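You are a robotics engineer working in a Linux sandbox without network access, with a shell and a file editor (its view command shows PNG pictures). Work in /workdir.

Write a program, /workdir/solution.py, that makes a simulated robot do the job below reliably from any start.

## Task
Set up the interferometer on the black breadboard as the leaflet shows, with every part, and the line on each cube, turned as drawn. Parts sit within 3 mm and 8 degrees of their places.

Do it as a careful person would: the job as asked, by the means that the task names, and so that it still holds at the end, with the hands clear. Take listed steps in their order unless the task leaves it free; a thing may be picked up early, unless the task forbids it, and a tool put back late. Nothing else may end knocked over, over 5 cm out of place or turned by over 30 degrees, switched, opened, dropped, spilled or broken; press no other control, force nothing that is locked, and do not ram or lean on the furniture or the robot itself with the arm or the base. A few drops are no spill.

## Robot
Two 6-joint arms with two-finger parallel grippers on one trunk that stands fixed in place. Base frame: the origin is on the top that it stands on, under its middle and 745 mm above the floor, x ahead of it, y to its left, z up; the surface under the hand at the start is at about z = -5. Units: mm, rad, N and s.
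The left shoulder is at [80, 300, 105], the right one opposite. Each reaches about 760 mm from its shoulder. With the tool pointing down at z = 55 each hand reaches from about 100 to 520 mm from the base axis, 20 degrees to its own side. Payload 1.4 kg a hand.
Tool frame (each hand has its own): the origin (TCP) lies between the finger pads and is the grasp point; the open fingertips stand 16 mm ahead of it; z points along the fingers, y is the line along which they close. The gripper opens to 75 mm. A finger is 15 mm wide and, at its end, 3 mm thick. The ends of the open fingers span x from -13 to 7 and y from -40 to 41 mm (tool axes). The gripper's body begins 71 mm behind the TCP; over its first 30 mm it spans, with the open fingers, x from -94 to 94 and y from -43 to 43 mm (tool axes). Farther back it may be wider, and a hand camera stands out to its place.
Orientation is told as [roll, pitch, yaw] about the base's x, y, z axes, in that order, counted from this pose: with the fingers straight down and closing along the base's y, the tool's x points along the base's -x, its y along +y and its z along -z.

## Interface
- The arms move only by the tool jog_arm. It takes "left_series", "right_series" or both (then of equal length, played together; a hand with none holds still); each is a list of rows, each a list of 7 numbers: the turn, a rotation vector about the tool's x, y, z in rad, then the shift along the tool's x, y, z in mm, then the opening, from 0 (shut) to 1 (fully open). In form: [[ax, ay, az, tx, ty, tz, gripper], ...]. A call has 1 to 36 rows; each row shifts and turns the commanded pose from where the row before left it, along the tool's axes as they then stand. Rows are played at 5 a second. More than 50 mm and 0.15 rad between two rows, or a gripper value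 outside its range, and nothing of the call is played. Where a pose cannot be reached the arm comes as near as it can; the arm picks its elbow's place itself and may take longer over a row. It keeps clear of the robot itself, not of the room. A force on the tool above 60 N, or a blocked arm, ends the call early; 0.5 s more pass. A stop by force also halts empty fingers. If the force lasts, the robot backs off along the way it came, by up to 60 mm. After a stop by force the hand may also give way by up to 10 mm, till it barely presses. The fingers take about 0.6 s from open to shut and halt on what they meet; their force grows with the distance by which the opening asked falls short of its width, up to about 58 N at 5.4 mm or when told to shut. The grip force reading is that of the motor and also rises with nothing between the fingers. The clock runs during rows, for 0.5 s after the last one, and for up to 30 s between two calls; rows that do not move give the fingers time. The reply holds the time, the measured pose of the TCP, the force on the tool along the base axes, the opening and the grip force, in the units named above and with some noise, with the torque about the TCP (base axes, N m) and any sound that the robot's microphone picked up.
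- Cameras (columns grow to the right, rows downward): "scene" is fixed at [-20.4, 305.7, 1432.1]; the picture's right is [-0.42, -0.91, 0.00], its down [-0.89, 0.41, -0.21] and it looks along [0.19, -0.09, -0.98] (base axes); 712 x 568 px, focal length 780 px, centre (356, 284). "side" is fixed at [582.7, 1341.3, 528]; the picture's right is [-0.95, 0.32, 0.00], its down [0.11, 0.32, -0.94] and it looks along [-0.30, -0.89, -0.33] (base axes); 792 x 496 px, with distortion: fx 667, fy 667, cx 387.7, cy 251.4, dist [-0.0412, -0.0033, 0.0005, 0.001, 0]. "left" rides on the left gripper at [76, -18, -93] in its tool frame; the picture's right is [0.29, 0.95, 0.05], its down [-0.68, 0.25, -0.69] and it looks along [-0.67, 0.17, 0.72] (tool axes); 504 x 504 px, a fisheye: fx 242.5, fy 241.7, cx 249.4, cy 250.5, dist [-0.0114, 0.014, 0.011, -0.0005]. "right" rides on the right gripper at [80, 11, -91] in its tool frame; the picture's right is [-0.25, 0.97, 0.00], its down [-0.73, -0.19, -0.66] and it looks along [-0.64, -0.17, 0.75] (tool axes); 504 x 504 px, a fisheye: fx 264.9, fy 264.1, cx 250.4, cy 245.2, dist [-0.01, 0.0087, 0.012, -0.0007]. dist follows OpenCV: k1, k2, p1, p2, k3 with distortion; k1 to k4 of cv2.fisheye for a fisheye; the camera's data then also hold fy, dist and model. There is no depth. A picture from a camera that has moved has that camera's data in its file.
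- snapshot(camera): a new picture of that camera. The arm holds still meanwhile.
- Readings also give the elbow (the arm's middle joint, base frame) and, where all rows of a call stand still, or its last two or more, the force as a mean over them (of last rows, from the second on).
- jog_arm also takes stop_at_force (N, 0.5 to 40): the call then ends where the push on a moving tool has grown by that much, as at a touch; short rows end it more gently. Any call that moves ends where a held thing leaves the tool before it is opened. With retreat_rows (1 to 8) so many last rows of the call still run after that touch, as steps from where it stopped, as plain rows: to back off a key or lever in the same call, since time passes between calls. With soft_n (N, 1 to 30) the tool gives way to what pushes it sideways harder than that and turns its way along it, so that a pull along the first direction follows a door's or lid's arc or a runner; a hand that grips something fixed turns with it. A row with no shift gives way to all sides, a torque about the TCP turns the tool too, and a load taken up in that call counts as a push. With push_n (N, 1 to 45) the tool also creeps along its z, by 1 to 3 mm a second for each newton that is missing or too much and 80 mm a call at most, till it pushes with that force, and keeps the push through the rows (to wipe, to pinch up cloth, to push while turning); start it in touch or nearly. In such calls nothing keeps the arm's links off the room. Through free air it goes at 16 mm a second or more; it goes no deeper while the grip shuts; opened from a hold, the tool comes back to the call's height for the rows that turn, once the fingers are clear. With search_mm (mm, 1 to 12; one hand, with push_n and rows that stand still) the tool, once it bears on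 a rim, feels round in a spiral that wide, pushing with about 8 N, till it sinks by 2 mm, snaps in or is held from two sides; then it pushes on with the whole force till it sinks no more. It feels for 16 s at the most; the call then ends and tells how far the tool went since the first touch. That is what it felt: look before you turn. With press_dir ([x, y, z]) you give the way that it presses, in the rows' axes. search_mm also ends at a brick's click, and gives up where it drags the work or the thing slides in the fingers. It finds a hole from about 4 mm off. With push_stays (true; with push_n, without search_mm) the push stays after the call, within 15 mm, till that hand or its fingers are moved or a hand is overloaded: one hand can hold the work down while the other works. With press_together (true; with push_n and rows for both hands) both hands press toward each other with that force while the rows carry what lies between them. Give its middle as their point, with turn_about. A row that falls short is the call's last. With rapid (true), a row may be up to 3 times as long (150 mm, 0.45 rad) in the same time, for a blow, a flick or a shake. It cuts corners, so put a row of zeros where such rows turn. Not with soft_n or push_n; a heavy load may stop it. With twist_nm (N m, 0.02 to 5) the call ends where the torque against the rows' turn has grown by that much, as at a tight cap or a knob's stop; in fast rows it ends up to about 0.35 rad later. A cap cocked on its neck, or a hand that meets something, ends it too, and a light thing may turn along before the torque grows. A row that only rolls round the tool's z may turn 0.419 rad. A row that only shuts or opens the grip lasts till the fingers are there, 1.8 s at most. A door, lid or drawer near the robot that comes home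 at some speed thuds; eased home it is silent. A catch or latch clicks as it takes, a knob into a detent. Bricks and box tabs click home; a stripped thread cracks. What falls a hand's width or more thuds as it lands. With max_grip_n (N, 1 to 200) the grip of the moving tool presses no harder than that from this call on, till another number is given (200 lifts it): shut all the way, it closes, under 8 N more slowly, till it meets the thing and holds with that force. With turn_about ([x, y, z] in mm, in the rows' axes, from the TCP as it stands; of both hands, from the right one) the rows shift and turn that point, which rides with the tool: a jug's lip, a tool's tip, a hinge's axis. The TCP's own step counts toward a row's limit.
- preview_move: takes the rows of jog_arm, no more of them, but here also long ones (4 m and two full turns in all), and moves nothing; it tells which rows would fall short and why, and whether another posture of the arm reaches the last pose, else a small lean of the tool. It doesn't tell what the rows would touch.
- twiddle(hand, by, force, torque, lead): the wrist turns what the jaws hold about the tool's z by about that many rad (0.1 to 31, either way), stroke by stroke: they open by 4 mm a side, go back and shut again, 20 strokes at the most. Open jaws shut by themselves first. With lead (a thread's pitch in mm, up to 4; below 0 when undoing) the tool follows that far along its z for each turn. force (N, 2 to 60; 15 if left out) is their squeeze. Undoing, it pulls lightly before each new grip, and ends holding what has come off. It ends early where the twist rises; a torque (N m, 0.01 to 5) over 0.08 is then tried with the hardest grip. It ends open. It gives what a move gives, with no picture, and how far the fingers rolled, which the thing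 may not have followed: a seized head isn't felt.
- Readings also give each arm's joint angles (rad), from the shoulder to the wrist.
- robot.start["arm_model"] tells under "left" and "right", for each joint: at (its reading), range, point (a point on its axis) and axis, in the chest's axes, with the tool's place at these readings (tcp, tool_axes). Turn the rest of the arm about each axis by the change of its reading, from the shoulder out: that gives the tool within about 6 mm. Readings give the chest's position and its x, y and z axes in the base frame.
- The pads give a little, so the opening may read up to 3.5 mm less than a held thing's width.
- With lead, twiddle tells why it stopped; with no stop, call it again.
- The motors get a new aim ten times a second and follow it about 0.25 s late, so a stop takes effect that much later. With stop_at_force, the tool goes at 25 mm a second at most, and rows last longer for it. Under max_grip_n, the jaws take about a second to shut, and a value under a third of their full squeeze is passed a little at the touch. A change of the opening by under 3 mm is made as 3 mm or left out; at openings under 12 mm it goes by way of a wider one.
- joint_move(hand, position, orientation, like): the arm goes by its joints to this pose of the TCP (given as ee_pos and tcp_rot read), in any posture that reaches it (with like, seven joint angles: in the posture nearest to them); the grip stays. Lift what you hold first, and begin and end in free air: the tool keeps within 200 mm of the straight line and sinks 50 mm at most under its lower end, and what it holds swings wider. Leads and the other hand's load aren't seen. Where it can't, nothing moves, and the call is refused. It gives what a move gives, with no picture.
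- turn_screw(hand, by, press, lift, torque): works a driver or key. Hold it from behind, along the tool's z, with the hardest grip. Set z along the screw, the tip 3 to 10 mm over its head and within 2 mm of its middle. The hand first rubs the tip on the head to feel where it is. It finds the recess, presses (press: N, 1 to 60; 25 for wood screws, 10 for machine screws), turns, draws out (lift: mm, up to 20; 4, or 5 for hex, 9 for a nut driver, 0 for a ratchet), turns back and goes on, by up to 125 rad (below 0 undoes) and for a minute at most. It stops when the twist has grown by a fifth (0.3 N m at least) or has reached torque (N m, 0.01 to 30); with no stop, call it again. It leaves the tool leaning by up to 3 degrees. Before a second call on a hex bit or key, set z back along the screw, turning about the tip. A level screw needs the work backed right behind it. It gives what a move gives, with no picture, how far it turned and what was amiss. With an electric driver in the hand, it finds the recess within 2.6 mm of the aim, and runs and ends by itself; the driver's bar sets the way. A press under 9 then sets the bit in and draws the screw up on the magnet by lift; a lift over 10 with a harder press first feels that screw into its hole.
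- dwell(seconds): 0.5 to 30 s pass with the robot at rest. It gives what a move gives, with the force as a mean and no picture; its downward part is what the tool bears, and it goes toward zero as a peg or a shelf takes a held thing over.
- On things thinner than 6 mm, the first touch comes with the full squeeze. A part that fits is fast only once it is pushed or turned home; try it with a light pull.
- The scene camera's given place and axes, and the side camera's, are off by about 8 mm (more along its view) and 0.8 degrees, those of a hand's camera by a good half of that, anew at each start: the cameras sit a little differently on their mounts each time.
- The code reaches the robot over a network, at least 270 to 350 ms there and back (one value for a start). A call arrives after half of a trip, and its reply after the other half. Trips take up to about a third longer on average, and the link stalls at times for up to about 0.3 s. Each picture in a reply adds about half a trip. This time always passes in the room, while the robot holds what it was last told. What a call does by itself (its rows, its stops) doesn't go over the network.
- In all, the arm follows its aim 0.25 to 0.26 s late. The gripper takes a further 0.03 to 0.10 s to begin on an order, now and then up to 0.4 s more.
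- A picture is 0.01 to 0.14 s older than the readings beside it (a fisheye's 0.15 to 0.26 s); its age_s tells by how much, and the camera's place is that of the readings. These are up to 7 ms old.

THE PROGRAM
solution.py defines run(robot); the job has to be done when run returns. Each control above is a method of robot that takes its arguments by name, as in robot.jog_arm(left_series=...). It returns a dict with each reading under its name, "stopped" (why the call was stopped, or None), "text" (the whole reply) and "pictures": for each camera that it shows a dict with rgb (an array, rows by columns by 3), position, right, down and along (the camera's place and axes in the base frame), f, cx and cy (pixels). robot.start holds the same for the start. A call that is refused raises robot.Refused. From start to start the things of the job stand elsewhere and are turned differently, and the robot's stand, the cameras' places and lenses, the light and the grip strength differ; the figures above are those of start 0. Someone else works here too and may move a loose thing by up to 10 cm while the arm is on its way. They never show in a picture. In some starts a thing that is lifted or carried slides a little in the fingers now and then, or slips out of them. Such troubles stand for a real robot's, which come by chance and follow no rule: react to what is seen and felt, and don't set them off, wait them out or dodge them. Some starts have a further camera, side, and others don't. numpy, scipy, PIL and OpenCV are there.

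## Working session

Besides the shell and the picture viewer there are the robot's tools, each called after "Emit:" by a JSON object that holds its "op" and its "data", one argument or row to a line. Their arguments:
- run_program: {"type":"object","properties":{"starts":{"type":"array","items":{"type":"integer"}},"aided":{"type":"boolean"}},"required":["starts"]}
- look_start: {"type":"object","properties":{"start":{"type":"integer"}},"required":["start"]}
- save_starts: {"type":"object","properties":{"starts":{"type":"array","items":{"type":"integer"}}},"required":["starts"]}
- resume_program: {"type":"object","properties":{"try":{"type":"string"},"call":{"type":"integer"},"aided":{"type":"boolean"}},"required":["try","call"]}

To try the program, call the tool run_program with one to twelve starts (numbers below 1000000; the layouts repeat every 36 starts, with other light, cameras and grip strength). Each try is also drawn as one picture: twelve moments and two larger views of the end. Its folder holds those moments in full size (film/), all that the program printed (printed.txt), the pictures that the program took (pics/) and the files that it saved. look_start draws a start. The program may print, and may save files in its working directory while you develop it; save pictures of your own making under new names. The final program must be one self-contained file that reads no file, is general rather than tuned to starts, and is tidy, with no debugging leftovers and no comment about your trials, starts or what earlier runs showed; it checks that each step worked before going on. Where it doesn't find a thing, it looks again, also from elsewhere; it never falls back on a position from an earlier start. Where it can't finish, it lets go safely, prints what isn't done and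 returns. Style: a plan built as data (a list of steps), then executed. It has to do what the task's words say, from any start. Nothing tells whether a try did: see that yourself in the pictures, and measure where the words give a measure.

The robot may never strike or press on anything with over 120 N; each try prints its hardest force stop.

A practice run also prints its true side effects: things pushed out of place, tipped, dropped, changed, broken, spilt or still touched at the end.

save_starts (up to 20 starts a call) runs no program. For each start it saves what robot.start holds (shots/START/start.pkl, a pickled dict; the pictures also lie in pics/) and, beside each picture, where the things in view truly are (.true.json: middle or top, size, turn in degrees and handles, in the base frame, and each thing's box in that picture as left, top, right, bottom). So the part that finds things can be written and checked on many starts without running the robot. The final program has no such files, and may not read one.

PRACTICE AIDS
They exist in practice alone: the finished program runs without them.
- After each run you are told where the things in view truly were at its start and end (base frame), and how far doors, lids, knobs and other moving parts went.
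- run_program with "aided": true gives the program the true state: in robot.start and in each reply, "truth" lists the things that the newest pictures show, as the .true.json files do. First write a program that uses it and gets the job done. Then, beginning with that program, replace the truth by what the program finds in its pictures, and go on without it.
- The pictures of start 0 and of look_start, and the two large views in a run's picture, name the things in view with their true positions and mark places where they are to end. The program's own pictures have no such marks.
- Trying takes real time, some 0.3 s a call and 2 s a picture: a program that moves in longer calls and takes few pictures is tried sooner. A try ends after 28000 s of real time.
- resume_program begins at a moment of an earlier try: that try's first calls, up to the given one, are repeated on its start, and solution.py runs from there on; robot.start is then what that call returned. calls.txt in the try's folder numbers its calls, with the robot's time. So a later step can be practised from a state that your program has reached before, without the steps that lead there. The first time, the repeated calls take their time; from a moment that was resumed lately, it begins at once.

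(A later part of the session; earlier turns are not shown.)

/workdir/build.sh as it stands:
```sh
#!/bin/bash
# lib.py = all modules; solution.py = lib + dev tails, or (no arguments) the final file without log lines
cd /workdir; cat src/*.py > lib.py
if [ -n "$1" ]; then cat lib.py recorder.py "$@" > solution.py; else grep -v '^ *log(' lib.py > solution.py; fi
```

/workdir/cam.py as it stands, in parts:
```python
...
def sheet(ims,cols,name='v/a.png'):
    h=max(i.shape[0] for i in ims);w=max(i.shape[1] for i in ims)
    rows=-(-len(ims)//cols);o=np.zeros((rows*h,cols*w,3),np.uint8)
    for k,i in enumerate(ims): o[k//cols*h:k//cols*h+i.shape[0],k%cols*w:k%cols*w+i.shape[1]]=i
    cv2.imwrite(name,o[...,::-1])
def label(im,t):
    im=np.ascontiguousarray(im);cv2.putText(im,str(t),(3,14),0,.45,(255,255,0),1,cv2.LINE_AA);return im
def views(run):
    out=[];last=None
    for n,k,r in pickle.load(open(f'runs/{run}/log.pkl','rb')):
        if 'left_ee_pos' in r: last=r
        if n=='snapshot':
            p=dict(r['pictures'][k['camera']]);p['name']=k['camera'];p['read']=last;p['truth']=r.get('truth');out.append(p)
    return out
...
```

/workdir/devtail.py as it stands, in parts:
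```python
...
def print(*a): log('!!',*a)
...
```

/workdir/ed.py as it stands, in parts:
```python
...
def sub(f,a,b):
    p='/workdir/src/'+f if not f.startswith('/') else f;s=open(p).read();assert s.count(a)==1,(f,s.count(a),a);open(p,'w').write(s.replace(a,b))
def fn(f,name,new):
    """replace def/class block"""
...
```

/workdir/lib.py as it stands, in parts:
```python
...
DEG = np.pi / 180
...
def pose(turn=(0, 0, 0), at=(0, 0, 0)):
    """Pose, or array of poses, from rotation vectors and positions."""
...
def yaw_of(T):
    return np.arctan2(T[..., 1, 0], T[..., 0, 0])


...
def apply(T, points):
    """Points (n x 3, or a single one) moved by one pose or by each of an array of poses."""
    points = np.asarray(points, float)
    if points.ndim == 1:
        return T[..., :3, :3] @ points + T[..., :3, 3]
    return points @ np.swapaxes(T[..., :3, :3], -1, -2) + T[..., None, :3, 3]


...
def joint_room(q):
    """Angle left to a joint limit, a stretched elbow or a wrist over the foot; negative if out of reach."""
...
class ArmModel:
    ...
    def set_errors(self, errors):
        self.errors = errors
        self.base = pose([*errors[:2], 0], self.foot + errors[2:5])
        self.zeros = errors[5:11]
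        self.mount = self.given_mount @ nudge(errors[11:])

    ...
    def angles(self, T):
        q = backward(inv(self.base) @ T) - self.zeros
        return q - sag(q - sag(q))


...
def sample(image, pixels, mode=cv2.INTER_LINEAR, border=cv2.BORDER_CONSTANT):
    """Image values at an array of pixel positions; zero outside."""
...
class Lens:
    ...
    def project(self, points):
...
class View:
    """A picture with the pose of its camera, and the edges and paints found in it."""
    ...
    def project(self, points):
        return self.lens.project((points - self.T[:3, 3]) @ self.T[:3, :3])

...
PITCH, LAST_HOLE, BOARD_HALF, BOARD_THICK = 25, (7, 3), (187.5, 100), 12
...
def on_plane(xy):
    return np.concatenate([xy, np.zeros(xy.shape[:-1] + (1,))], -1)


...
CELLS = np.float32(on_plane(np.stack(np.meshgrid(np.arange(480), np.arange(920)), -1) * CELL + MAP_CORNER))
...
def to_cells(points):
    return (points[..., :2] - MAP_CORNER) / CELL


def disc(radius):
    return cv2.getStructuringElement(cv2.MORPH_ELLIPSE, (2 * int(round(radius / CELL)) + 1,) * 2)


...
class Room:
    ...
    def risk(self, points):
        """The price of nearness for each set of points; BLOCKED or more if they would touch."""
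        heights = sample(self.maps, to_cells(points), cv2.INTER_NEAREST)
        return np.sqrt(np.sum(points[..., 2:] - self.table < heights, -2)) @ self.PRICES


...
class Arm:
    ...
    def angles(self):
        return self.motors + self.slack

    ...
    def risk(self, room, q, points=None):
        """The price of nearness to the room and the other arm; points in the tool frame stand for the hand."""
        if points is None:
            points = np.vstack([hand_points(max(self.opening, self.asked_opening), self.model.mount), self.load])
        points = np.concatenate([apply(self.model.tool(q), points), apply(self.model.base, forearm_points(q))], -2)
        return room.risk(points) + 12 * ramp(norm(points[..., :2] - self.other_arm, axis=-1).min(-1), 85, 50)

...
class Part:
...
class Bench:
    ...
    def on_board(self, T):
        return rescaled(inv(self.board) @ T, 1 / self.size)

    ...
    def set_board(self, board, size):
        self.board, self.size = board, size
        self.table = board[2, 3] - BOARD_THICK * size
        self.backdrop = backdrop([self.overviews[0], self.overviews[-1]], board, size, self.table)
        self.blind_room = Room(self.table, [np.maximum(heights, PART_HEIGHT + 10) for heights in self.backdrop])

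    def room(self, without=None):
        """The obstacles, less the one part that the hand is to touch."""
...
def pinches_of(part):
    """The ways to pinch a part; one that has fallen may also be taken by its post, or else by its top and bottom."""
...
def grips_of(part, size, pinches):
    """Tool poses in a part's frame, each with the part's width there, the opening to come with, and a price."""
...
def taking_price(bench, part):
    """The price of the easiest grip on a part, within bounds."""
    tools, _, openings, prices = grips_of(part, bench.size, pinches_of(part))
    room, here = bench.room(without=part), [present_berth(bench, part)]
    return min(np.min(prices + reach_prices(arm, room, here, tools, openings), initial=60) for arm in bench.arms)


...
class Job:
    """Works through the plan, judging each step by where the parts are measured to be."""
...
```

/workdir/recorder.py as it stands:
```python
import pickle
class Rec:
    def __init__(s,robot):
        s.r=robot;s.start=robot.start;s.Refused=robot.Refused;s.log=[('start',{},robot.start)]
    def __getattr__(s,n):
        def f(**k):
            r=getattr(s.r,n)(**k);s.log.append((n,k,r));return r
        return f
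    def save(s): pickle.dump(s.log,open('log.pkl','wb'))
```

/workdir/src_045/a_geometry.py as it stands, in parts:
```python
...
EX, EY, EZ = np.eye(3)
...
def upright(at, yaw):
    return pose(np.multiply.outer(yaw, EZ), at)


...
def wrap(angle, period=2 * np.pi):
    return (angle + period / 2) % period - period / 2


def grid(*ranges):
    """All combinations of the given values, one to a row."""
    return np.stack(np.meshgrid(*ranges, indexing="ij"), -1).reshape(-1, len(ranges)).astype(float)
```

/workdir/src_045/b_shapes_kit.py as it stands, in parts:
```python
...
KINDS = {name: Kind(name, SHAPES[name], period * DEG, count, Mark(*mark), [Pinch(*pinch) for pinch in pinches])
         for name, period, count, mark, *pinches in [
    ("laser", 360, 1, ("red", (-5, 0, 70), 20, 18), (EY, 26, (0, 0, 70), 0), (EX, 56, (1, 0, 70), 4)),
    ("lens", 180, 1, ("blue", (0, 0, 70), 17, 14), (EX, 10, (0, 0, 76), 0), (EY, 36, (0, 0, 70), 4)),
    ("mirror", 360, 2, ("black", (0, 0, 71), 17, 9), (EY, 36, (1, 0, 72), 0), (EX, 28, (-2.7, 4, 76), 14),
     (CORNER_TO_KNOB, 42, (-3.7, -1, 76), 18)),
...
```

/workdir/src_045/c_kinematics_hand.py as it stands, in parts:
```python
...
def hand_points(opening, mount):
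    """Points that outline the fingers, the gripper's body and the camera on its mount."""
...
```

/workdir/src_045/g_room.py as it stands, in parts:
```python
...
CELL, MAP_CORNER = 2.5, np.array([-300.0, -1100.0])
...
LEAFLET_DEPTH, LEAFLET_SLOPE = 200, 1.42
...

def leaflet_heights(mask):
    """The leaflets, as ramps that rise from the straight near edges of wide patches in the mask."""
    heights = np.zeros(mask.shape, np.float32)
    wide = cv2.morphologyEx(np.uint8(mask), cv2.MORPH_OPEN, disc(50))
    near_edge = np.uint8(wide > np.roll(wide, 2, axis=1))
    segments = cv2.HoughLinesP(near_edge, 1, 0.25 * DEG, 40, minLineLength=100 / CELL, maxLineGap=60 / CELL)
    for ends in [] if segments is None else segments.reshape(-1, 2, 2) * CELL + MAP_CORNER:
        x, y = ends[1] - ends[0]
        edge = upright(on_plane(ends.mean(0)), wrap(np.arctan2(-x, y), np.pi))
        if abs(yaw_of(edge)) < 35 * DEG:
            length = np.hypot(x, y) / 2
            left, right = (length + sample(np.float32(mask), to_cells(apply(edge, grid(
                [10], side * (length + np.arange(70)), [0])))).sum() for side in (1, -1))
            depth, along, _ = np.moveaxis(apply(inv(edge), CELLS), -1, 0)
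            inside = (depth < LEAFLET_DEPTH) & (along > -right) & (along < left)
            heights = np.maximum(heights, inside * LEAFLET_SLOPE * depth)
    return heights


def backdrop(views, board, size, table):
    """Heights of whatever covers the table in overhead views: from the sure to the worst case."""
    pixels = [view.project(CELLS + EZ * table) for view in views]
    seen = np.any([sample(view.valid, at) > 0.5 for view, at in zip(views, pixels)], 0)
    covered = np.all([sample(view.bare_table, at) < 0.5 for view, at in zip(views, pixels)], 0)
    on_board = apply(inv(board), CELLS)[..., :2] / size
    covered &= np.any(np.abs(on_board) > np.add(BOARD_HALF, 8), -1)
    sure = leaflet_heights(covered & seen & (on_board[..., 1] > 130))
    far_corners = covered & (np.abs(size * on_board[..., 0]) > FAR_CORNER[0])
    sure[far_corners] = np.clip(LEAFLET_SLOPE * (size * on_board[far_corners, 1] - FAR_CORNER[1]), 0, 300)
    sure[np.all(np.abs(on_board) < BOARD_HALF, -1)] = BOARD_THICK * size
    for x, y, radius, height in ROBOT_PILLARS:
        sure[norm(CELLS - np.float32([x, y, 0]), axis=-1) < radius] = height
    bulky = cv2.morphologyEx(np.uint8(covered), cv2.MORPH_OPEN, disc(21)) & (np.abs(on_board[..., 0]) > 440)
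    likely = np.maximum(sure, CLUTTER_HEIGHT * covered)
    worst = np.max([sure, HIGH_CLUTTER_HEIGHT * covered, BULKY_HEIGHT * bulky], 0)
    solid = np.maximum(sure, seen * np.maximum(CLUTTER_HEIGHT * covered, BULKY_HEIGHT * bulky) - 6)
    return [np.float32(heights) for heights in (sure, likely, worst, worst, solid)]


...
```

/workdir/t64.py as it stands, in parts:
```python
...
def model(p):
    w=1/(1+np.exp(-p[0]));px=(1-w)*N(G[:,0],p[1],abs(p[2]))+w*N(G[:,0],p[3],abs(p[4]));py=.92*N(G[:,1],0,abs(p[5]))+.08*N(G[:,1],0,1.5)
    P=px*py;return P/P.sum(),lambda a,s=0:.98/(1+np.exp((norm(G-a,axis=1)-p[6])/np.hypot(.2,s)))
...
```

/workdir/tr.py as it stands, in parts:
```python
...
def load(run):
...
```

View /workdir/v/a.png

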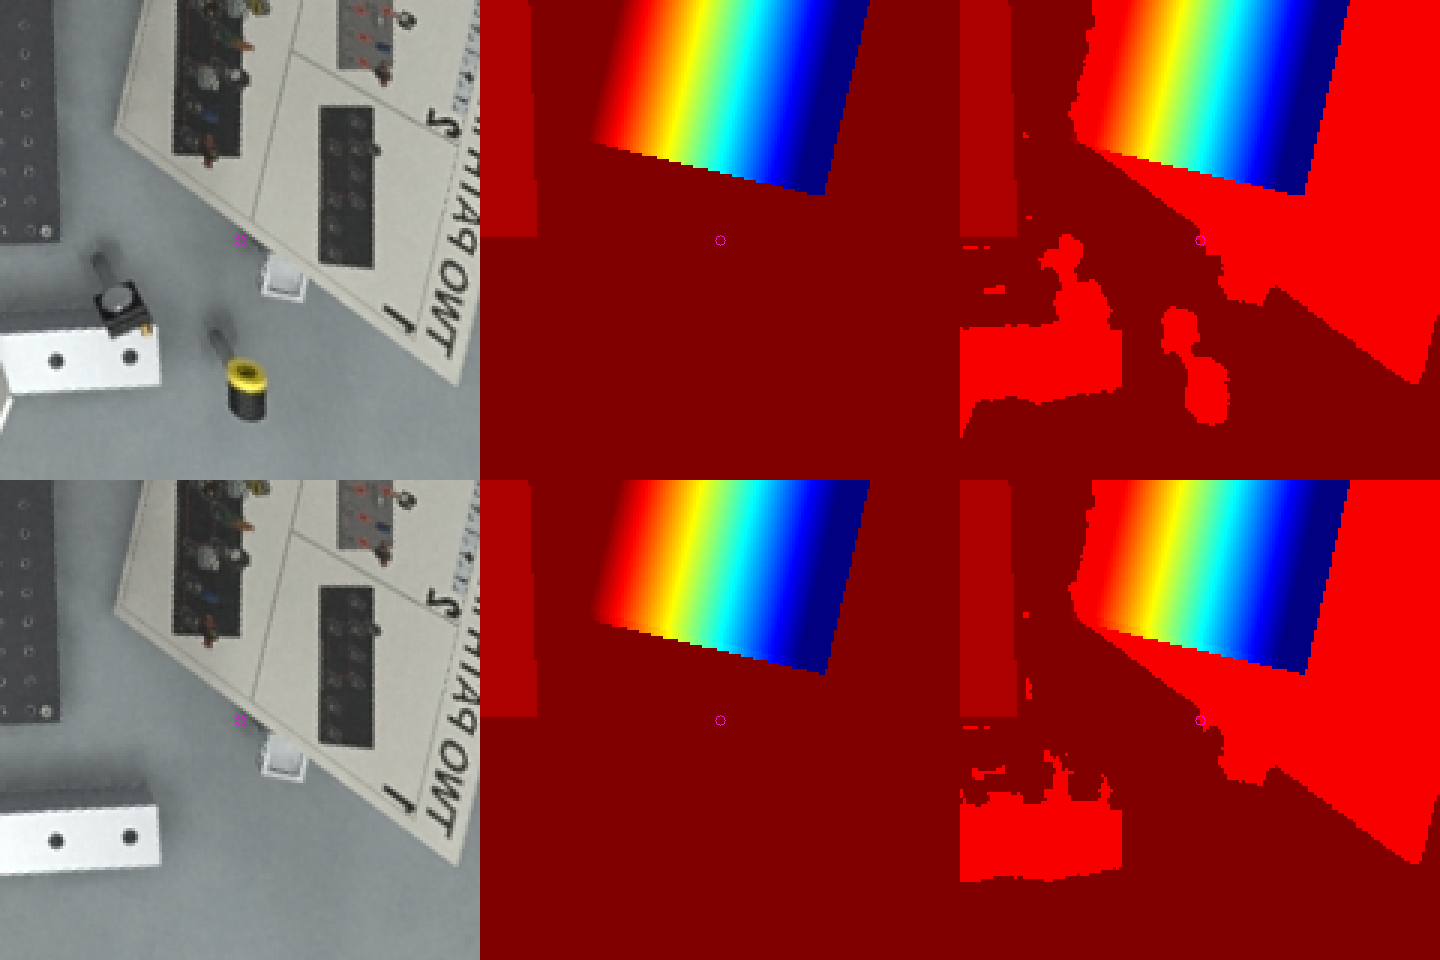

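```bash
cd /workdir && cat src/b_shapes_kit.py src/c_kinematics_hand.py; grep -h 'platform' runs/016_start7/log.txt runs/020_start7/log.txt | grep '=='; cat > t94.py <<'E'
from tr import *
import sys
def bench_of(run,last=-1):
    O=pickle.load(open(f'b/ov_{run}.pkl','rb'))
    class R: start=O['start']
    job=Job(R);b=job.bench
    for a in b.arms: 
        if a.hand in O['errors']: a.model.set_errors(O['errors'][a.hand]);a.motors=a.command=a.rest
    b.arms=[a for a in b.arms if a.hand in O['errors']]
    b.overviews=[View(O['sc'][i],O['scene']) for i in (0,1,last)];b.set_board(O['board'],O['size'])
    b.parts=[Part(KINDS[n],T) for n,T in O['parts']]
    return job,b
if __name__=='__main__':
    job,b=bench_of('048_start1447')
    part=[p for p in b.parts if p.kind.name=='platform'][1];arm=b.arms[0];room=b.room(without=part)
    print(yaw_of(part.pose)/DEG,arm.model.zeros/DEG)
    tools,w,op,pr=grips_of(part,b.size,pinches_of(part))
    for T,o,p in zip(part.pose@tools,op,pr):
        q=arm.model.angles(T)
        if joint_room(q)>0.008:
            P=apply(T,hand_points(o,arm.model.mount));H=sample(room.maps,to_cells(P),cv2.INTER_NEAREST);bad=P[:,2:]-room.table<H
            print(np.round(q/DEG),round(o),round(p,1),bad.sum(0),np.round(apply(inv(T),P[bad[:,0]]).mean(0)) if bad[:,0].any() else 'FREE',round(arm.risk(room,q,hand_points(o,arm.model.mount)),1))
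E
python3 t94.py | awk 'NR==1 || NR%3==2 || /FREE/'
```

```text
# The kit at nominal size. Each part's origin is under its foot and its x is its optical axis.
POST_RADIUS = 6.0


def post(top):
    return pillar((0, top), POST_RADIUS, "steel", detail=3)


def cube(body, top):
    return Shape(box(24.9, 24.9, (0, 25.3), body), box(24.6, 24.6, (25.3, 25.5), top),
                 box(29.5, 3.2, (25.5, 25.7), "ink", EZ * 45 * DEG), gap=2.8)


SHAPES = {
    "laser": Shape(post(52), box(21.1, 25.2, (51.4, 84.6), "black"), barrel((-26.5, 20.5), 8.4, "red"),
                   barrel((20.5, 28.5), 6, "brass"), box((-8, 5), 4, (84.6, 85), "yellow")),
    "lens": Shape(post(53), barrel((-5, 5), 17.6, "blue"), barrel((-5, 5), 11.7, None)),
    "mirror": Shape(post(53), box((-5.6, 2.5), 35, (52.5, 87.5), "black"),
                    box((4.7, 9.1), 34.8, (52.6, 87.4), "black"), barrel((9.1, 11.1), 12.6, "steel"),
                    barrel((-16.5, -5.6), 4.5, "brass", 11, 81), barrel((-16.5, -5.6), 4.5, "brass", -11, 59)),
    "trap": Shape(post(58), barrel((-14.6, 10.7), 14, "black"), barrel((10.7, 17), 14.3, "yellow"),
                  barrel((9, 17), 7.8, None)),
    "platform": Shape(post(52), box(34.4, 34.4, (51.2, 57.3), "alloy"),
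                      box(34.4, 34.4, (57.3, 63), "alloy"), box(27, 27, (57.3, 63), None)),
    "plate holder": Shape(post(47), box(14.6, 44.6, (46.2, 50), "green"),
                          box(14.6, 44.6, (50, 60.9), "green"), box(7, 37.2, (50, 60.9), None)),
    "screen": Shape(post(45), box(12, 21.4, (44.4, 51.4), "black"), box(4, 47.8, (50.4, 93.7), "card")),
    "cube": cube("glass", "white"),
    "plate": Shape(box(5.8, 35.4, (0, 45.8), "orange"), barrel((-2.9, 2.9), 9.5, None, z=20)),
}

# A way to grip a part: along which of its axes, how wide it is there, where, and how unwelcome that is.
Pinch = namedtuple("Pinch", "axis width centre price")
# A patch of paint that gives a part away: its centre and radius, and how near it comes to the part's axis.
Mark = namedtuple("Mark", "paint centre radius reach")
# A kind of part; it looks the same after a turn by its period.
Kind = namedtuple("Kind", "name shape period count mark pinches")
CORNER_TO_KNOB = unit(np.array([-25.6, 32.9, 0]))
KINDS = {name: Kind(name, SHAPES[name], period * DEG, count, Mark(*mark), [Pinch(*pinch) for pinch in pinches])
         for name, period, count, mark, *pinches in [
    ("laser", 360, 1, ("red", (-5, 0, 70), 20, 18), (EY, 26, (0, 0, 70), 0), (EX, 56, (1, 0, 70), 4)),
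    ("lens", 180, 1, ("blue", (0, 0, 70), 17, 14), (EX, 10, (0, 0, 76), 0), (EY, 36, (0, 0, 70), 4)),
    ("mirror", 360, 2, ("black", (0, 0, 71), 17, 9), (EY, 36, (1, 0, 72), 0), (EX, 28, (-2.7, 4, 76), 14),
     (CORNER_TO_KNOB, 42, (-3.7, -1, 76), 18)),
    ("trap", 360, 1, ("yellow", (14, 0, 70), 13, 17), (EX, 32, (1, 0, 70), 0), (EY, 28, (0, 0, 70), 4)),
    ("platform", 90, 2, ("alloy", (0, 0, 58), 17, 8), (EY, 35, (0, 0, 57), 0), (EX, 35, (0, 0, 57), 0)),
    ("plate holder", 180, 1, ("green", (0, 0, 54), 17, 6), (EX, 15, (0, 0, 54), 0), (EY, 45, (0, 0, 54), 1)),
    ("screen", 180, 1, ("card", (0, 0, 73), 20, 5), (EX, 4, (0, 0, 72), 0), (EY, 48, (0, 0, 72), 14)),
    ("cube", 180, 2, ("alloy", (0, 0, 25), 10, 5), (EY, 25, (0, 0, 18), 0), (EX, 25, (0, 0, 18), 0)),
    ("plate", 180, 1, ("orange", (0, 0, 24), 19, 11), (EX, 6, (0, 0, 37), 0), (EY, 36, (0, 0, 35), 2)),
]}
# A cube that has fallen over doesn't show a bright top, only the tinge of its glass.
FALLEN_CUBE = KINDS["cube"]._replace(shape=cube("tinge", "shade"), mark=Mark("tinge", (0, 0, 12.7), 12, 5))


# Sections through a finger, in the tool frame: z, lowest and highest x, thickness.
FINGER = np.array([(15.5, -4, 7, 3), (0, -18, 9.5, 7), (-20, -38, 12.5, 12), (-32, -56, 14, 17),
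                   (-52, -100, 17, 25), (-68, -100, 18, 25)])
FULL_OPENING = 75.5


def hand_hulls(opening):
    """Corners of convex pieces that together cover the fingers and the gripper's body."""
    hulls = [grid((-94, 13), (-45, 45), (-85, -66)), grid((-75, -13), (-31, 31), (-150, -85))]
    for side in (-1, 1):
        sections = [grid((back, front), side * (opening / 2 + np.array([0, thick])), [z])
                    for z, back, front, thick in FINGER]
        hulls += [np.vstack(pair) for pair in zip(sections, sections[1:])]
    return hulls


def finger_points(opening):
    """Points on the inner faces of the fingers' ends."""
    return np.vstack([grid(np.linspace(*(np.interp(-z, -FINGER[:, 0], FINGER[:, i]) for i in (1, 2)), 9),
                           (-opening / 2, opening / 2), [z]) for z in np.arange(15.5, -40, -4)])


def hand_points(opening, mount):
    """Points that outline the fingers, the gripper's body and the camera on its mount."""
    points = [grid(np.linspace(-94, 13, 7), np.linspace(-45, 45, 6), [-67]),
              apply(mount, grid((-22, 0, 22), (-22, 0, 22), (-34, -12, 10))),
              np.linspace((13, 0, -100), mount[:3, 3], 5)]
    for z in (15.5, 10, 5, 0, -6, -13, -20, -25, -30, -35, -39, -44, -48, -52):
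        back, front, thick = (np.interp(-z, -FINGER[:, 0], column) for column in FINGER.T[1:])
        outer = opening / 2 + thick
        points += [grid((back, front), (-outer, outer), [z]), grid([back], (-opening / 2, opening / 2), [z])]
    return np.vstack(points)


def forearm_points(q):
    """Points under the forearm and the wrist's motor, in the frame of the arm's foot."""
    wrist = forward(q * [1, 1, 1, 1, 0, 0])
    forearm = forward(q * [1, 1, 1, 0, 0, 0])
    return np.concatenate([apply(wrist, grid((-142, -110), (-30, 30), (-134, -195))),
                           apply(forearm, grid([5], (-45, 45), (-240, -320, -400)))], -2)


147 == platform left 3.31 33.94 -18.00 62.88 [287.0 -124.8 -1.4]
148 == platform right 3.51 33.94 -42.00 56.75 [287.0 -124.8 -1.4]
148 == platform left 2.10 33.94 -42.00 56.75 [287.0 -124.8 -1.4]
148 == platform left 2.57 33.94 -24.00 62.58 [287.0 -124.8 -1.4]
149 == platform right 2.60 33.94 -30.00 62.20 [287.0 -124.8 -1.4]
305 == platform left 3.31 33.94 -18.00 62.88 [287.0 -124.8 -1.4]
161 == platform left 3.28 33.94 -24.00 62.58 [286.9 -125.5 -1.3]
393 == platform left 13.31 33.94 -24.00 62.58 [570.0 412.1 -1.1]
393 == platform left 16.30 33.94 -42.00 61.22 [570.0 412.1 -1.1]
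10.95841534525713 [-1.44  0.4  -0.89 -1.53  1.56 -0.68]
[ 14.  34.  44. -76.  -4.   1.] 50 1.9 [32 37 60 82 30] [ 83. -13. -95.] 5756.9
[ 14.  30.  42. -64.  -3.   1.] 50 1.6 [28 35 60 83 27] [ 87. -13. -97.] 5387.5
[ 14.  26.  39. -52.  -3.   2.] 50 1.3 [24 30 58 80 22] [ 84. -15. -93.] 4987.0
[ 14.  24.  35. -39.  -3.   2.] 50 1.1 [18 26 55 80 17] [ 73. -20. -84.] 4322.2
[ 14.  23.  30. -27.  -3.   2.] 50 0.9 [13 23 49 73 11] [ 48. -26. -73.] 3673.7
[ 14.  23.  24. -15.  -3.   2.] 50 0.7 [ 7 16 47 75  5] [-27. -40. -55.] 2697.6
[14. 24. 17. -4. -3.  2.] 50 0.6 [ 9 16 42 72  5] [-52. -47. -51.] 3051.4
[14. 26. 10.  8. -2.  2.] 50 0.4 [ 9 15 40 68  4] [-50. -47. -54.] 3047.9
[14. 30.  1. 19. -2.  2.] 50 0.3 [10 17 40 73  4] [-52. -47. -53.] 3211.2
[14. 34. -8. 30. -2.  2.] 50 0.2 [10 17 38 69  4] [-54. -47. -55.] 3211.0
[ 14.  39. -19.  42.  -2.   2.] 50 0.1 [11 16 38 65  4] [-51. -47. -54.] 3364.8
[ 14.  46. -33.  54.  -2.   2.] 50 0.0 [12 17 38 65  5] [-44. -46. -54.] 3515.6
[ 14.  56. -52.  70.  -2.   2.] 50 0.0 [ 9 16 38 65  2] [-40. -46. -55.] 3041.2
```

```bash
cd /workdir && cat > t95.py <<'E'
from t94 import *
import glob
part_no=int(sys.argv[1])
for n,f in enumerate(sorted(glob.glob('b/ov_*.pkl'),key=lambda f:int(f.split('start')[1][:-4])%36)):
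    if n%2!=part_no: continue
    run=f[5:-4];D=pickle.load(open(f'runs/{run}/dump.pkl','rb'))
    if not D.get('search'): continue
    try: job,b=bench_of(run,1)
    except Exception as e: print(run,'skip',e);continue
    parts=[Part(KINDS[n],T) for n,T in D['search'][0]['parts']];b.parts=[]
    bd=b.backdrop;out=[]
    for part in parts:
        row=[]
        for grow in (20,15,10,5,2.5,0):
            b.backdrop=[np.where(bd[0]>=0,np.maximum(bd[0],cv2.dilate(bd[0]*(CELLS[...,0]>250)*(bd[0]>15),disc(grow))),0).astype(np.float32),*bd[1:]]
            p=taking_price(b,part)
            if p<60: break
        if grow<20: out.append(f'{part.kind.name} {np.round(part.pose[:2,3])} margin {grow} price {p:.0f}')
    print(int(run.split('start')[1])%36,run,len(parts),out,flush=True)
E
(OMP_NUM_THREADS=1 timeout 560 python3 t95.py 0 > /tmp/a0 2>&1 & OMP_NUM_THREADS=1 timeout 560 python3 t95.py 1 > /tmp/a1 2>&1; wait); sort -n /tmp/a0 /tmp/a1
```

```text
2 023_start38 11 []
4 019_start4 11 []
4 024_start40 11 []
6 019_start6 11 []
6 024_start42 11 []
6 048_start1410 11 []
7 048_start1447 11 ['platform [569. 410.] margin 0 price 60']
8 021_start8 11 []
8 034_start80 11 []
10 019_start10 11 []
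11 019_start11 11 []
13 025_start49 11 []
14 022_start50 11 []
15 044_start1023 11 []
16 025_start52 11 []
16 034_start124 11 []
17 025_start53 11 []
20 029_start56 11 []
20 040_start344 11 []
21 029_start57 10 []
22 020_start22 11 []
27 022_start63 11 []
30 020_start30 11 []
33 033_start69 11 []
34 044_start70 10 []
```

```bash
cd /workdir && sed -i "s/    if not D.get('search'): continue//; s/parts=\[Part(KINDS\[n\],T) for n,T in D\['search'\]\[0\]\['parts'\]\]/parts=[p for p in [Part(KINDS[d['kind']],d['args'][0]) for d in D['dump'] if d['f']=='fit_near' and d['args'][1]==6]+b.parts if not p.fallen and b.holder_gap(p)>30 and p.pose[0,3]>330]/" t95.py && (OMP_NUM_THREADS=1 timeout 560 python3 t95.py 0 > /tmp/a0 2>&1 & OMP_NUM_THREADS=1 timeout 560 python3 t95.py 1 > /tmp/a1 2>&1; wait); sort -n /tmp/a0 /tmp/a1 | grep -v '\[\]'; cat /tmp/a0 /tmp/a1 | awk '{print $1}' | sort -nu | tr '\n' ' '
```

```text
7 016_start7 6 ['platform [568. 411.] margin 0 price 60']
7 020_start7 6 ['platform [570. 412.] margin 0 price 20']
7 048_start1447 7 ['platform [569. 410.] margin 0 price 60']
9 044_start261 6 ['platform [ 573. -212.] margin 15 price 15']
0 2 3 4 5 6 7 8 9 10 11 12 13 14 15 16 17 18 19 20 21 22 23 24 25 26 27 28 29 30 31 32 33 34 35 
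```

Emit:
{"op": "save_starts", "data": {
  "starts": [1447,7,16,52,124,261]
}}

```text
shots/1447: start.pkl, pics/000_scene.true.json, pics/000_right.true.json, pics/000_left.true.json, pics/000_side.true.json
shots/7: start.pkl, pics/000_scene.true.json, pics/000_right.true.json, pics/000_left.true.json, pics/000_side.true.json
shots/16: start.pkl, pics/000_scene.true.json, pics/000_right.true.json, pics/000_left.true.json, pics/000_side.true.json
shots/52: start.pkl, pics/000_scene.true.json, pics/000_right.true.json, pics/000_left.true.json, pics/000_side.true.json
shots/124: start.pkl, pics/000_scene.true.json, pics/000_right.true.json, pics/000_left.true.json, pics/000_side.true.json
shots/261: start.pkl, pics/000_scene.true.json, pics/000_right.true.json, pics/000_left.true.json, pics/000_side.true.json
```

```bash
cd /workdir && python3 - <<'E'
import json,glob
for f in sorted(glob.glob('shots/*/pics/*.true.json')+glob.glob('shots/*/*.true.json')):
    d=json.load(open(f));L=d if isinstance(d,list) else d.get('things',d)
    for t in L:
        if 'leaflet' in t['name']: print(f,{k:t[k] for k in t if k!='handles'})
E
```

```text
shots/11/pics/000_left.true.json {'name': 'leaflet', 'centre': [571.0, -155.0, 119.0], 'size': [393.0, 180.0, 248.0], 'yaw': -95.0, 'tilt': 0, 'foot_top_z': [-5.0, 243.0], 'box': [-33, 170, 106, 466]}
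shots/11/pics/000_right.true.json {'name': 'leaflet', 'centre': [571.0, -155.0, 119.0], 'size': [393.0, 180.0, 248.0], 'yaw': -95.0, 'tilt': 0, 'foot_top_z': [-5.0, 243.0], 'box': [219, 181, 543, 497]}
shots/11/pics/000_scene.true.json {'name': 'leaflet', 'centre': [571.0, -155.0, 119.0], 'size': [393.0, 180.0, 248.0], 'yaw': -95.0, 'tilt': 0, 'foot_top_z': [-5.0, 243.0], 'box': [174, 17, 420, 193]}
shots/11/pics/000_side.true.json {'name': 'leaflet', 'centre': [571.0, -155.0, 119.0], 'size': [393.0, 180.0, 248.0], 'yaw': -95.0, 'tilt': 0, 'foot_top_z': [-5.0, 243.0], 'box': [161, 177, 296, 317]}
shots/12/pics/000_left.true.json {'name': 'leaflet', 'centre': [646.0, -204.0, 133.0], 'size': [432.0, 198.0, 273.0], 'yaw': -86.0, 'tilt': 0, 'foot_top_z': [-3.0, 270.0], 'box': [-54, 173, 95, 476]}
shots/12/pics/000_right.true.json {'name': 'leaflet', 'centre': [646.0, -204.0, 133.0], 'size': [432.0, 198.0, 273.0], 'yaw': -86.0, 'tilt': 0, 'foot_top_z': [-3.0, 270.0], 'box': [187, 253, 569, 545]}
shots/12/pics/000_scene.true.json {'name': 'leaflet', 'centre': [646.0, -204.0, 133.0], 'size': [432.0, 198.0, 273.0], 'yaw': -86.0, 'tilt': 0, 'foot_top_z': [-3.0, 270.0], 'box': [277, 9, 506, 208]}
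shots/12/pics/000_side.true.json {'name': 'leaflet', 'centre': [646.0, -204.0, 133.0], 'size': [432.0, 198.0, 273.0], 'yaw': -86.0, 'tilt': 0, 'foot_top_z': [-3.0, 270.0], 'box': [167, 118, 366, 318]}
shots/124/pics/000_left.true.json {'name': 'leaflet', 'centre': [614.0, -98.0, 126.0], 'size': [401.0, 184.0, 253.0], 'yaw': -100.0, 'tilt': 0, 'foot_top_z': [0.0, 253.0], 'box': [-29, 193, 140, 514]}
shots/124/pics/000_right.true.json {'name': 'leaflet', 'centre': [614.0, -98.0, 126.0], 'size': [401.0, 184.0, 253.0], 'yaw': -100.0, 'tilt': 0, 'foot_top_z': [0.0, 253.0], 'box': [259, 253, 537, 514]}
shots/124/pics/000_scene.true.json {'name': 'leaflet', 'centre': [614.0, -98.0, 126.0], 'size': [401.0, 184.0, 253.0], 'yaw': -100.0, 'tilt': 0, 'foot_top_z': [0.0, 253.0], 'box': [267, 0, 520, 159]}
shots/124/pics/000_side.true.json {'name': 'leaflet', 'centre': [614.0, -98.0, 126.0], 'size': [401.0, 184.0, 253.0], 'yaw': -100.0, 'tilt': 0, 'foot_top_z': [0.0, 253.0], 'box': [405, 80, 628, 261]}
shots/16/pics/000_left.true.json {'name': 'leaflet', 'centre': [614.0, -98.0, 126.0], 'size': [401.0, 184.0, 253.0], 'yaw': -100.0, 'tilt': 0, 'foot_top_z': [0.0, 253.0], 'box': [-62, 190, 136, 517]}
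shots/16/pics/000_right.true.json {'name': 'leaflet', 'centre': [614.0, -98.0, 126.0], 'size': [401.0, 184.0, 253.0], 'yaw': -100.0, 'tilt': 0, 'foot_top_z': [0.0, 253.0], 'box': [269, 229, 535, 489]}
shots/16/pics/000_scene.true.json {'name': 'leaflet', 'centre': [614.0, -98.0, 126.0], 'size': [401.0, 184.0, 253.0], 'yaw': -100.0, 'tilt': 0, 'foot_top_z': [0.0, 253.0], 'box': [0, 0, 249, 326]}
shots/16/pics/000_side.true.json {'name': 'leaflet', 'centre': [614.0, -98.0, 126.0], 'size': [401.0, 184.0, 253.0], 'yaw': -100.0, 'tilt': 0, 'foot_top_z': [0.0, 253.0], 'box': [500, 145, 683, 320]}
shots/3/pics/000_left.true.json {'name': 'leaflet', 'centre': [635.0, -155.0, 132.0], 'size': [432.0, 198.0, 273.0], 'yaw': -87.0, 'tilt': 0, 'foot_top_z': [-4.0, 268.0], 'box': [-37, 252, 149, 519]}
shots/3/pics/000_right.true.json {'name': 'leaflet', 'centre': [635.0, -155.0, 132.0], 'size': [432.0, 198.0, 273.0], 'yaw': -87.0, 'tilt': 0, 'foot_top_z': [-4.0, 268.0], 'box': [225, 219, 542, 534]}
shots/3/pics/000_scene.true.json {'name': 'leaflet', 'centre': [635.0, -155.0, 132.0], 'size': [432.0, 198.0, 273.0], 'yaw': -87.0, 'tilt': 0, 'foot_top_z': [-4.0, 268.0], 'box': [211, 0, 461, 135]}
shots/3/pics/000_side.true.json {'name': 'leaflet', 'centre': [635.0, -155.0, 132.0], 'size': [432.0, 198.0, 273.0], 'yaw': -87.0, 'tilt': 0, 'foot_top_z': [-4.0, 268.0], 'box': [120, 126, 357, 330]}
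shots/30/pics/000_left.true.json {'name': 'leaflet', 'centre': [678.0, -118.0, 117.0], 'size': [395.0, 181.0, 250.0], 'yaw': -82.0, 'tilt': 0, 'foot_top_z': [-8.0, 241.0], 'box': [-32, 223, 133, 474]}
shots/30/pics/000_right.true.json {'name': 'leaflet', 'centre': [678.0, -118.0, 117.0], 'size': [395.0, 181.0, 250.0], 'yaw': -82.0, 'tilt': 0, 'foot_top_z': [-8.0, 241.0], 'box': [282, 255, 546, 517]}
shots/30/pics/000_scene.true.json {'name': 'leaflet', 'centre': [678.0, -118.0, 117.0], 'size': [395.0, 181.0, 250.0], 'yaw': -82.0, 'tilt': 0, 'foot_top_z': [-8.0, 241.0], 'box': [142, 14, 373, 212]}
shots/30/pics/000_side.true.json {'name': 'leaflet', 'centre': [678.0, -118.0, 117.0], 'size': [395.0, 181.0, 250.0], 'yaw': -82.0, 'tilt': 0, 'foot_top_z': [-8.0, 241.0], 'box': [369, 164, 546, 296]}
shots/39/pics/000_left.true.json {'name': 'leaflet', 'centre': [635.0, -155.0, 132.0], 'size': [432.0, 198.0, 273.0], 'yaw': -87.0, 'tilt': 0, 'foot_top_z': [-4.0, 268.0], 'box': [-36, 213, 134, 512]}
shots/39/pics/000_right.true.json {'name': 'leaflet', 'centre': [635.0, -155.0, 132.0], 'size': [432.0, 198.0, 273.0], 'yaw': -87.0, 'tilt': 0, 'foot_top_z': [-4.0, 268.0], 'box': [223, 257, 565, 563]}
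shots/39/pics/000_scene.true.json {'name': 'leaflet', 'centre': [635.0, -155.0, 132.0], 'size': [432.0, 198.0, 273.0], 'yaw': -87.0, 'tilt': 0, 'foot_top_z': [-4.0, 268.0], 'box': [331, 0, 603, 236]}
shots/39/pics/000_side.true.json {'name': 'leaflet', 'centre': [635.0, -155.0, 132.0], 'size': [432.0, 198.0, 273.0], 'yaw': -87.0, 'tilt': 0, 'foot_top_z': [-4.0, 268.0], 'box': [147, 129, 397, 335]}
shots/52/pics/000_left.true.json {'name': 'leaflet', 'centre': [614.0, -98.0, 126.0], 'size': [401.0, 184.0, 253.0], 'yaw': -100.0, 'tilt': 0, 'foot_top_z': [0.0, 253.0], 'box': [-63, 259, 129, 563]}
shots/52/pics/000_right.true.json {'name': 'leaflet', 'centre': [614.0, -98.0, 126.0], 'size': [401.0, 184.0, 253.0], 'yaw': -100.0, 'tilt': 0, 'foot_top_z': [0.0, 253.0], 'box': [247, 217, 524, 475]}
shots/52/pics/000_scene.true.json {'name': 'leaflet', 'centre': [614.0, -98.0, 126.0], 'size': [401.0, 184.0, 253.0], 'yaw': -100.0, 'tilt': 0, 'foot_top_z': [0.0, 253.0], 'box': [175, 0, 442, 136]}
shots/52/pics/000_side.true.json {'name': 'leaflet', 'centre': [614.0, -98.0, 126.0], 'size': [401.0, 184.0, 253.0], 'yaw': -100.0, 'tilt': 0, 'foot_top_z': [0.0, 253.0], 'box': [640, 108, 794, 423]}
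```

```bash
cd /workdir && cat > t96.py <<'E'
from tr import *
import glob,sys
out={}
for f in sorted(glob.glob('b/ov_*.pkl')):
    O=pickle.load(open(f,'rb'));B,s=O['board'],O['size'];table=B[2,3]-BOARD_THICK*s
    h=backdrop([View(O['sc'][i],O['scene']) for i in (0,1)],B,s,table)[0]
    ob=apply(inv(B),CELLS)
    lab,n=ndimage.label((h>100)&(h<140)&(ob[...,1]>130))
    c=[CELLS[lab==k+1][:,:2] for k in range(n)]
    c=[p for p in c if len(p)>300]
    if not c: print(f,'none');continue
    p=min(c,key=lambda p:norm(p.mean(0)-B[:2,3]));r=cv2.minAreaRect(np.float32(p))
    out[f[5:-4]]=max(r[1])-407*s
v=np.array(list(out.values()));print(np.percentile(v,[0,5,25,50,75,95,100]).round(1),{k:round(x) for k,x in out.items() if x<-4 or x>22 or int(k.split('start')[1])%36==7})
E
./build.sh devtail.py; python3 t96.py
cat > /tmp/e.py <<'E'
from ed import *
fn('g_room.py','leaflet_heights','''
def leaflet_end(mask, eye, edge, steps):
    """How many of these steps along a leaflet's near edge still lie on it, as the eye sees its foot and its face."""
    points = apply(edge, grid([10], steps, (0, 10 * LEAFLET_SLOPE)))
    on_table = eye + (points - eye) * eye[2] / (eye[2] - points[:, 2:])
    return sample(np.float32(mask), to_cells(on_table)).reshape(-1, 2).min(1).sum()


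def leaflet_heights(mask, eye):
    """The leaflets, as ramps that rise from the straight near edges of wide patches in the mask."""
    heights = np.zeros(mask.shape, np.float32)
    wide = cv2.morphologyEx(np.uint8(mask), cv2.MORPH_OPEN, disc(50))
    near_edge = np.uint8(wide > np.roll(wide, 2, axis=1))
    segments = cv2.HoughLinesP(near_edge, 1, 0.25 * DEG, 40, minLineLength=100 / CELL, maxLineGap=60 / CELL)
    for ends in [] if segments is None else segments.reshape(-1, 2, 2) * CELL + MAP_CORNER:
        x, y = ends[1] - ends[0]
        edge = upright(on_plane(ends.mean(0)), wrap(np.arctan2(-x, y), np.pi))
        if abs(yaw_of(edge)) < 35 * DEG:
            length = np.hypot(x, y) / 2
            left, right = (length + leaflet_end(mask, eye, edge, side * (length + np.arange(70))) for side in (1, -1))
            depth, along, _ = np.moveaxis(apply(inv(edge), CELLS), -1, 0)
            inside = (depth < LEAFLET_DEPTH) & (along > -right) & (along < left)
            heights = np.maximum(heights, inside * LEAFLET_SLOPE * depth)
    return heights
''')
sub('g_room.py','(on_board[..., 1] > 130))','(on_board[..., 1] > 130), views[0].T[:3, 3] - EZ * table)')
E
PYTHONPATH=. python3 /tmp/e.py; ./build.sh devtail.py; grep -n "def grid" -A4 src/a_geometry.py; python3 t96.py
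```

```text
91:def grid(*ranges):
92-    """All combinations of the given values, one to a row."""
93-    return np.stack(np.meshgrid(*ranges, indexing="ij"), -1).reshape(-1, len(ranges)).astype(float)
94-
95-Traceback (most recent call last):
  File "/workdir/t96.py", line 12, in <module>
    p=min(c,key=lambda p:norm(p.mean(0)-B[:2,3]));r=cv2.minAreaRect(np.float32(p))
                                                    ~~~~~~~~~~~~~~~^^^^^^^^^^^^^^^
cv2.error: OpenCV(4.12.0) /io/opencv/modules/imgproc/src/convhull.cpp:143: error: (-215:Assertion failed) total >= 0 && (depth == CV_32F || depth == CV_32S) in function 'convexHull'

Traceback (most recent call last):
  File "/workdir/t96.py", line 12, in <module>
    p=min(c,key=lambda p:norm(p.mean(0)-B[:2,3]));r=cv2.minAreaRect(np.float32(p))
                                                    ~~~~~~~~~~~~~~~^^^^^^^^^^^^^^^
cv2.error: OpenCV(4.12.0) /io/opencv/modules/imgproc/src/convhull.cpp:143: error: (-215:Assertion failed) total >= 0 && (depth == CV_32F || depth == CV_32S) in function 'convexHull'
```

```bash
cd /workdir && sed -i 's/np.float32(p))/np.ascontiguousarray(p,np.float32))/' t96.py && cat src_045/*.py > lib.py && python3 t96.py; ./build.sh devtail.py; python3 t96.py; python3 t94.py | grep -c FREE;  python3 t94.py | grep FREE | sort -k12 -n | tail -5
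```

```text
[-123.9  -17.4   18.1   31.2   51.6   84.3   89. ] {'016_start0': 42, '016_start21': 45, '016_start3': 23, '016_start7': 28, '017_start2': 28, '017_start4': 27, '017_start5': 49, '017_start6': 77, '017_start9': 32, '018_start2': 30, '018_start21': 53, '018_start4': 27, '018_start6': 77, '019_start4': 23, '019_start6': 81, '020_start22': 35, '020_start30': 34, '020_start35': -124, '020_start7': 26, '021_start22': 34, '021_start30': 26, '021_start8': 55, '022_start50': 26, '022_start51': 32, '022_start63': -105, '023_start36': 39, '023_start38': 53, '023_start68': 82, '024_start41': 86, '024_start42': 89, '025_start49': 83, '025_start53': 33, '026_start49': 88, '026_start54': -67, '026_start55': 56, '029_start56': 40, '029_start57': 66, '029_start59': -33, '032_start61': 24, '032_start62': 30, '033_start65': 74, '033_start67': 55, '034_start102': 28, '034_start80': 37, '039_start572': 70, '040_start144': 58, '040_start344': 39, '044_start1023': 48, '044_start261': 48, '044_start51': 33, '048_start1410': 85, '048_start1447': 35}
[-124.   -19.    14.1   26.1   46.1   79.6   83.4] {'016_start0': 39, '016_start21': 45, '016_start7': 25, '017_start2': 28, '017_start5': 36, '017_start6': 73, '017_start9': 27, '018_start2': 30, '018_start21': 53, '018_start6': 70, '019_start6': 77, '020_start22': 33, '020_start30': 28, '020_start35': -124, '020_start7': 24, '021_start22': 31, '021_start30': 24, '021_start8': 46, '022_start63': -105, '023_start36': 39, '023_start38': 49, '023_start68': 75, '024_start41': 79, '024_start42': 82, '025_start49': 80, '025_start53': 31, '026_start49': 83, '026_start54': -67, '026_start55': 51, '029_start56': 35, '029_start57': 63, '029_start59': -33, '032_start62': 25, '033_start65': 71, '033_start67': 50, '034_start80': 34, '039_start572':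 68, '040_start144': 56, '040_start344': 36, '044_start1023': 22, '044_start261': 44, '044_start51': 28, '048_start1410': 81, '048_start1447': 30}
0
```

```bash
cd /workdir && cat > t97.py <<'E'
from tr import *
import sys
ims=[]
for run in sys.argv[1:]:
    O=pickle.load(open(f'b/ov_{run}.pkl','rb'))
    V=[View(p,O['scene']) for p in O['sc'][:2]];B,s=O['board'],O['size'];table=B[2,3]-BOARD_THICK*s
    bd=backdrop(V,B,s,table)
    top=sample(V[1].rgb,V[1].project(CELLS+EZ*table)).copy()
    for m,col in ((bd[1]>0,(0,255,0)),(bd[0]>0,(255,0,255))):
        cv2.drawContours(top,cv2.findContours(np.uint8(m),cv2.RETR_LIST,cv2.CHAIN_APPROX_NONE)[0],-1,col,1)
    c=to_cells(B[:3,3]).astype(int)
    ims.append(cam.label(cv2.resize(top[c[1]-170:c[1]+170,c[0]:c[0]+200],None,fx=1.6,fy=1.6),run))
cam.sheet(ims,5)
E
python3 t97.py 048_start1447 020_start7 020_start35 022_start63 026_start54 029_start59 048_start1410 025_start49 024_start41 023_start68
```

```text
(no output)
```

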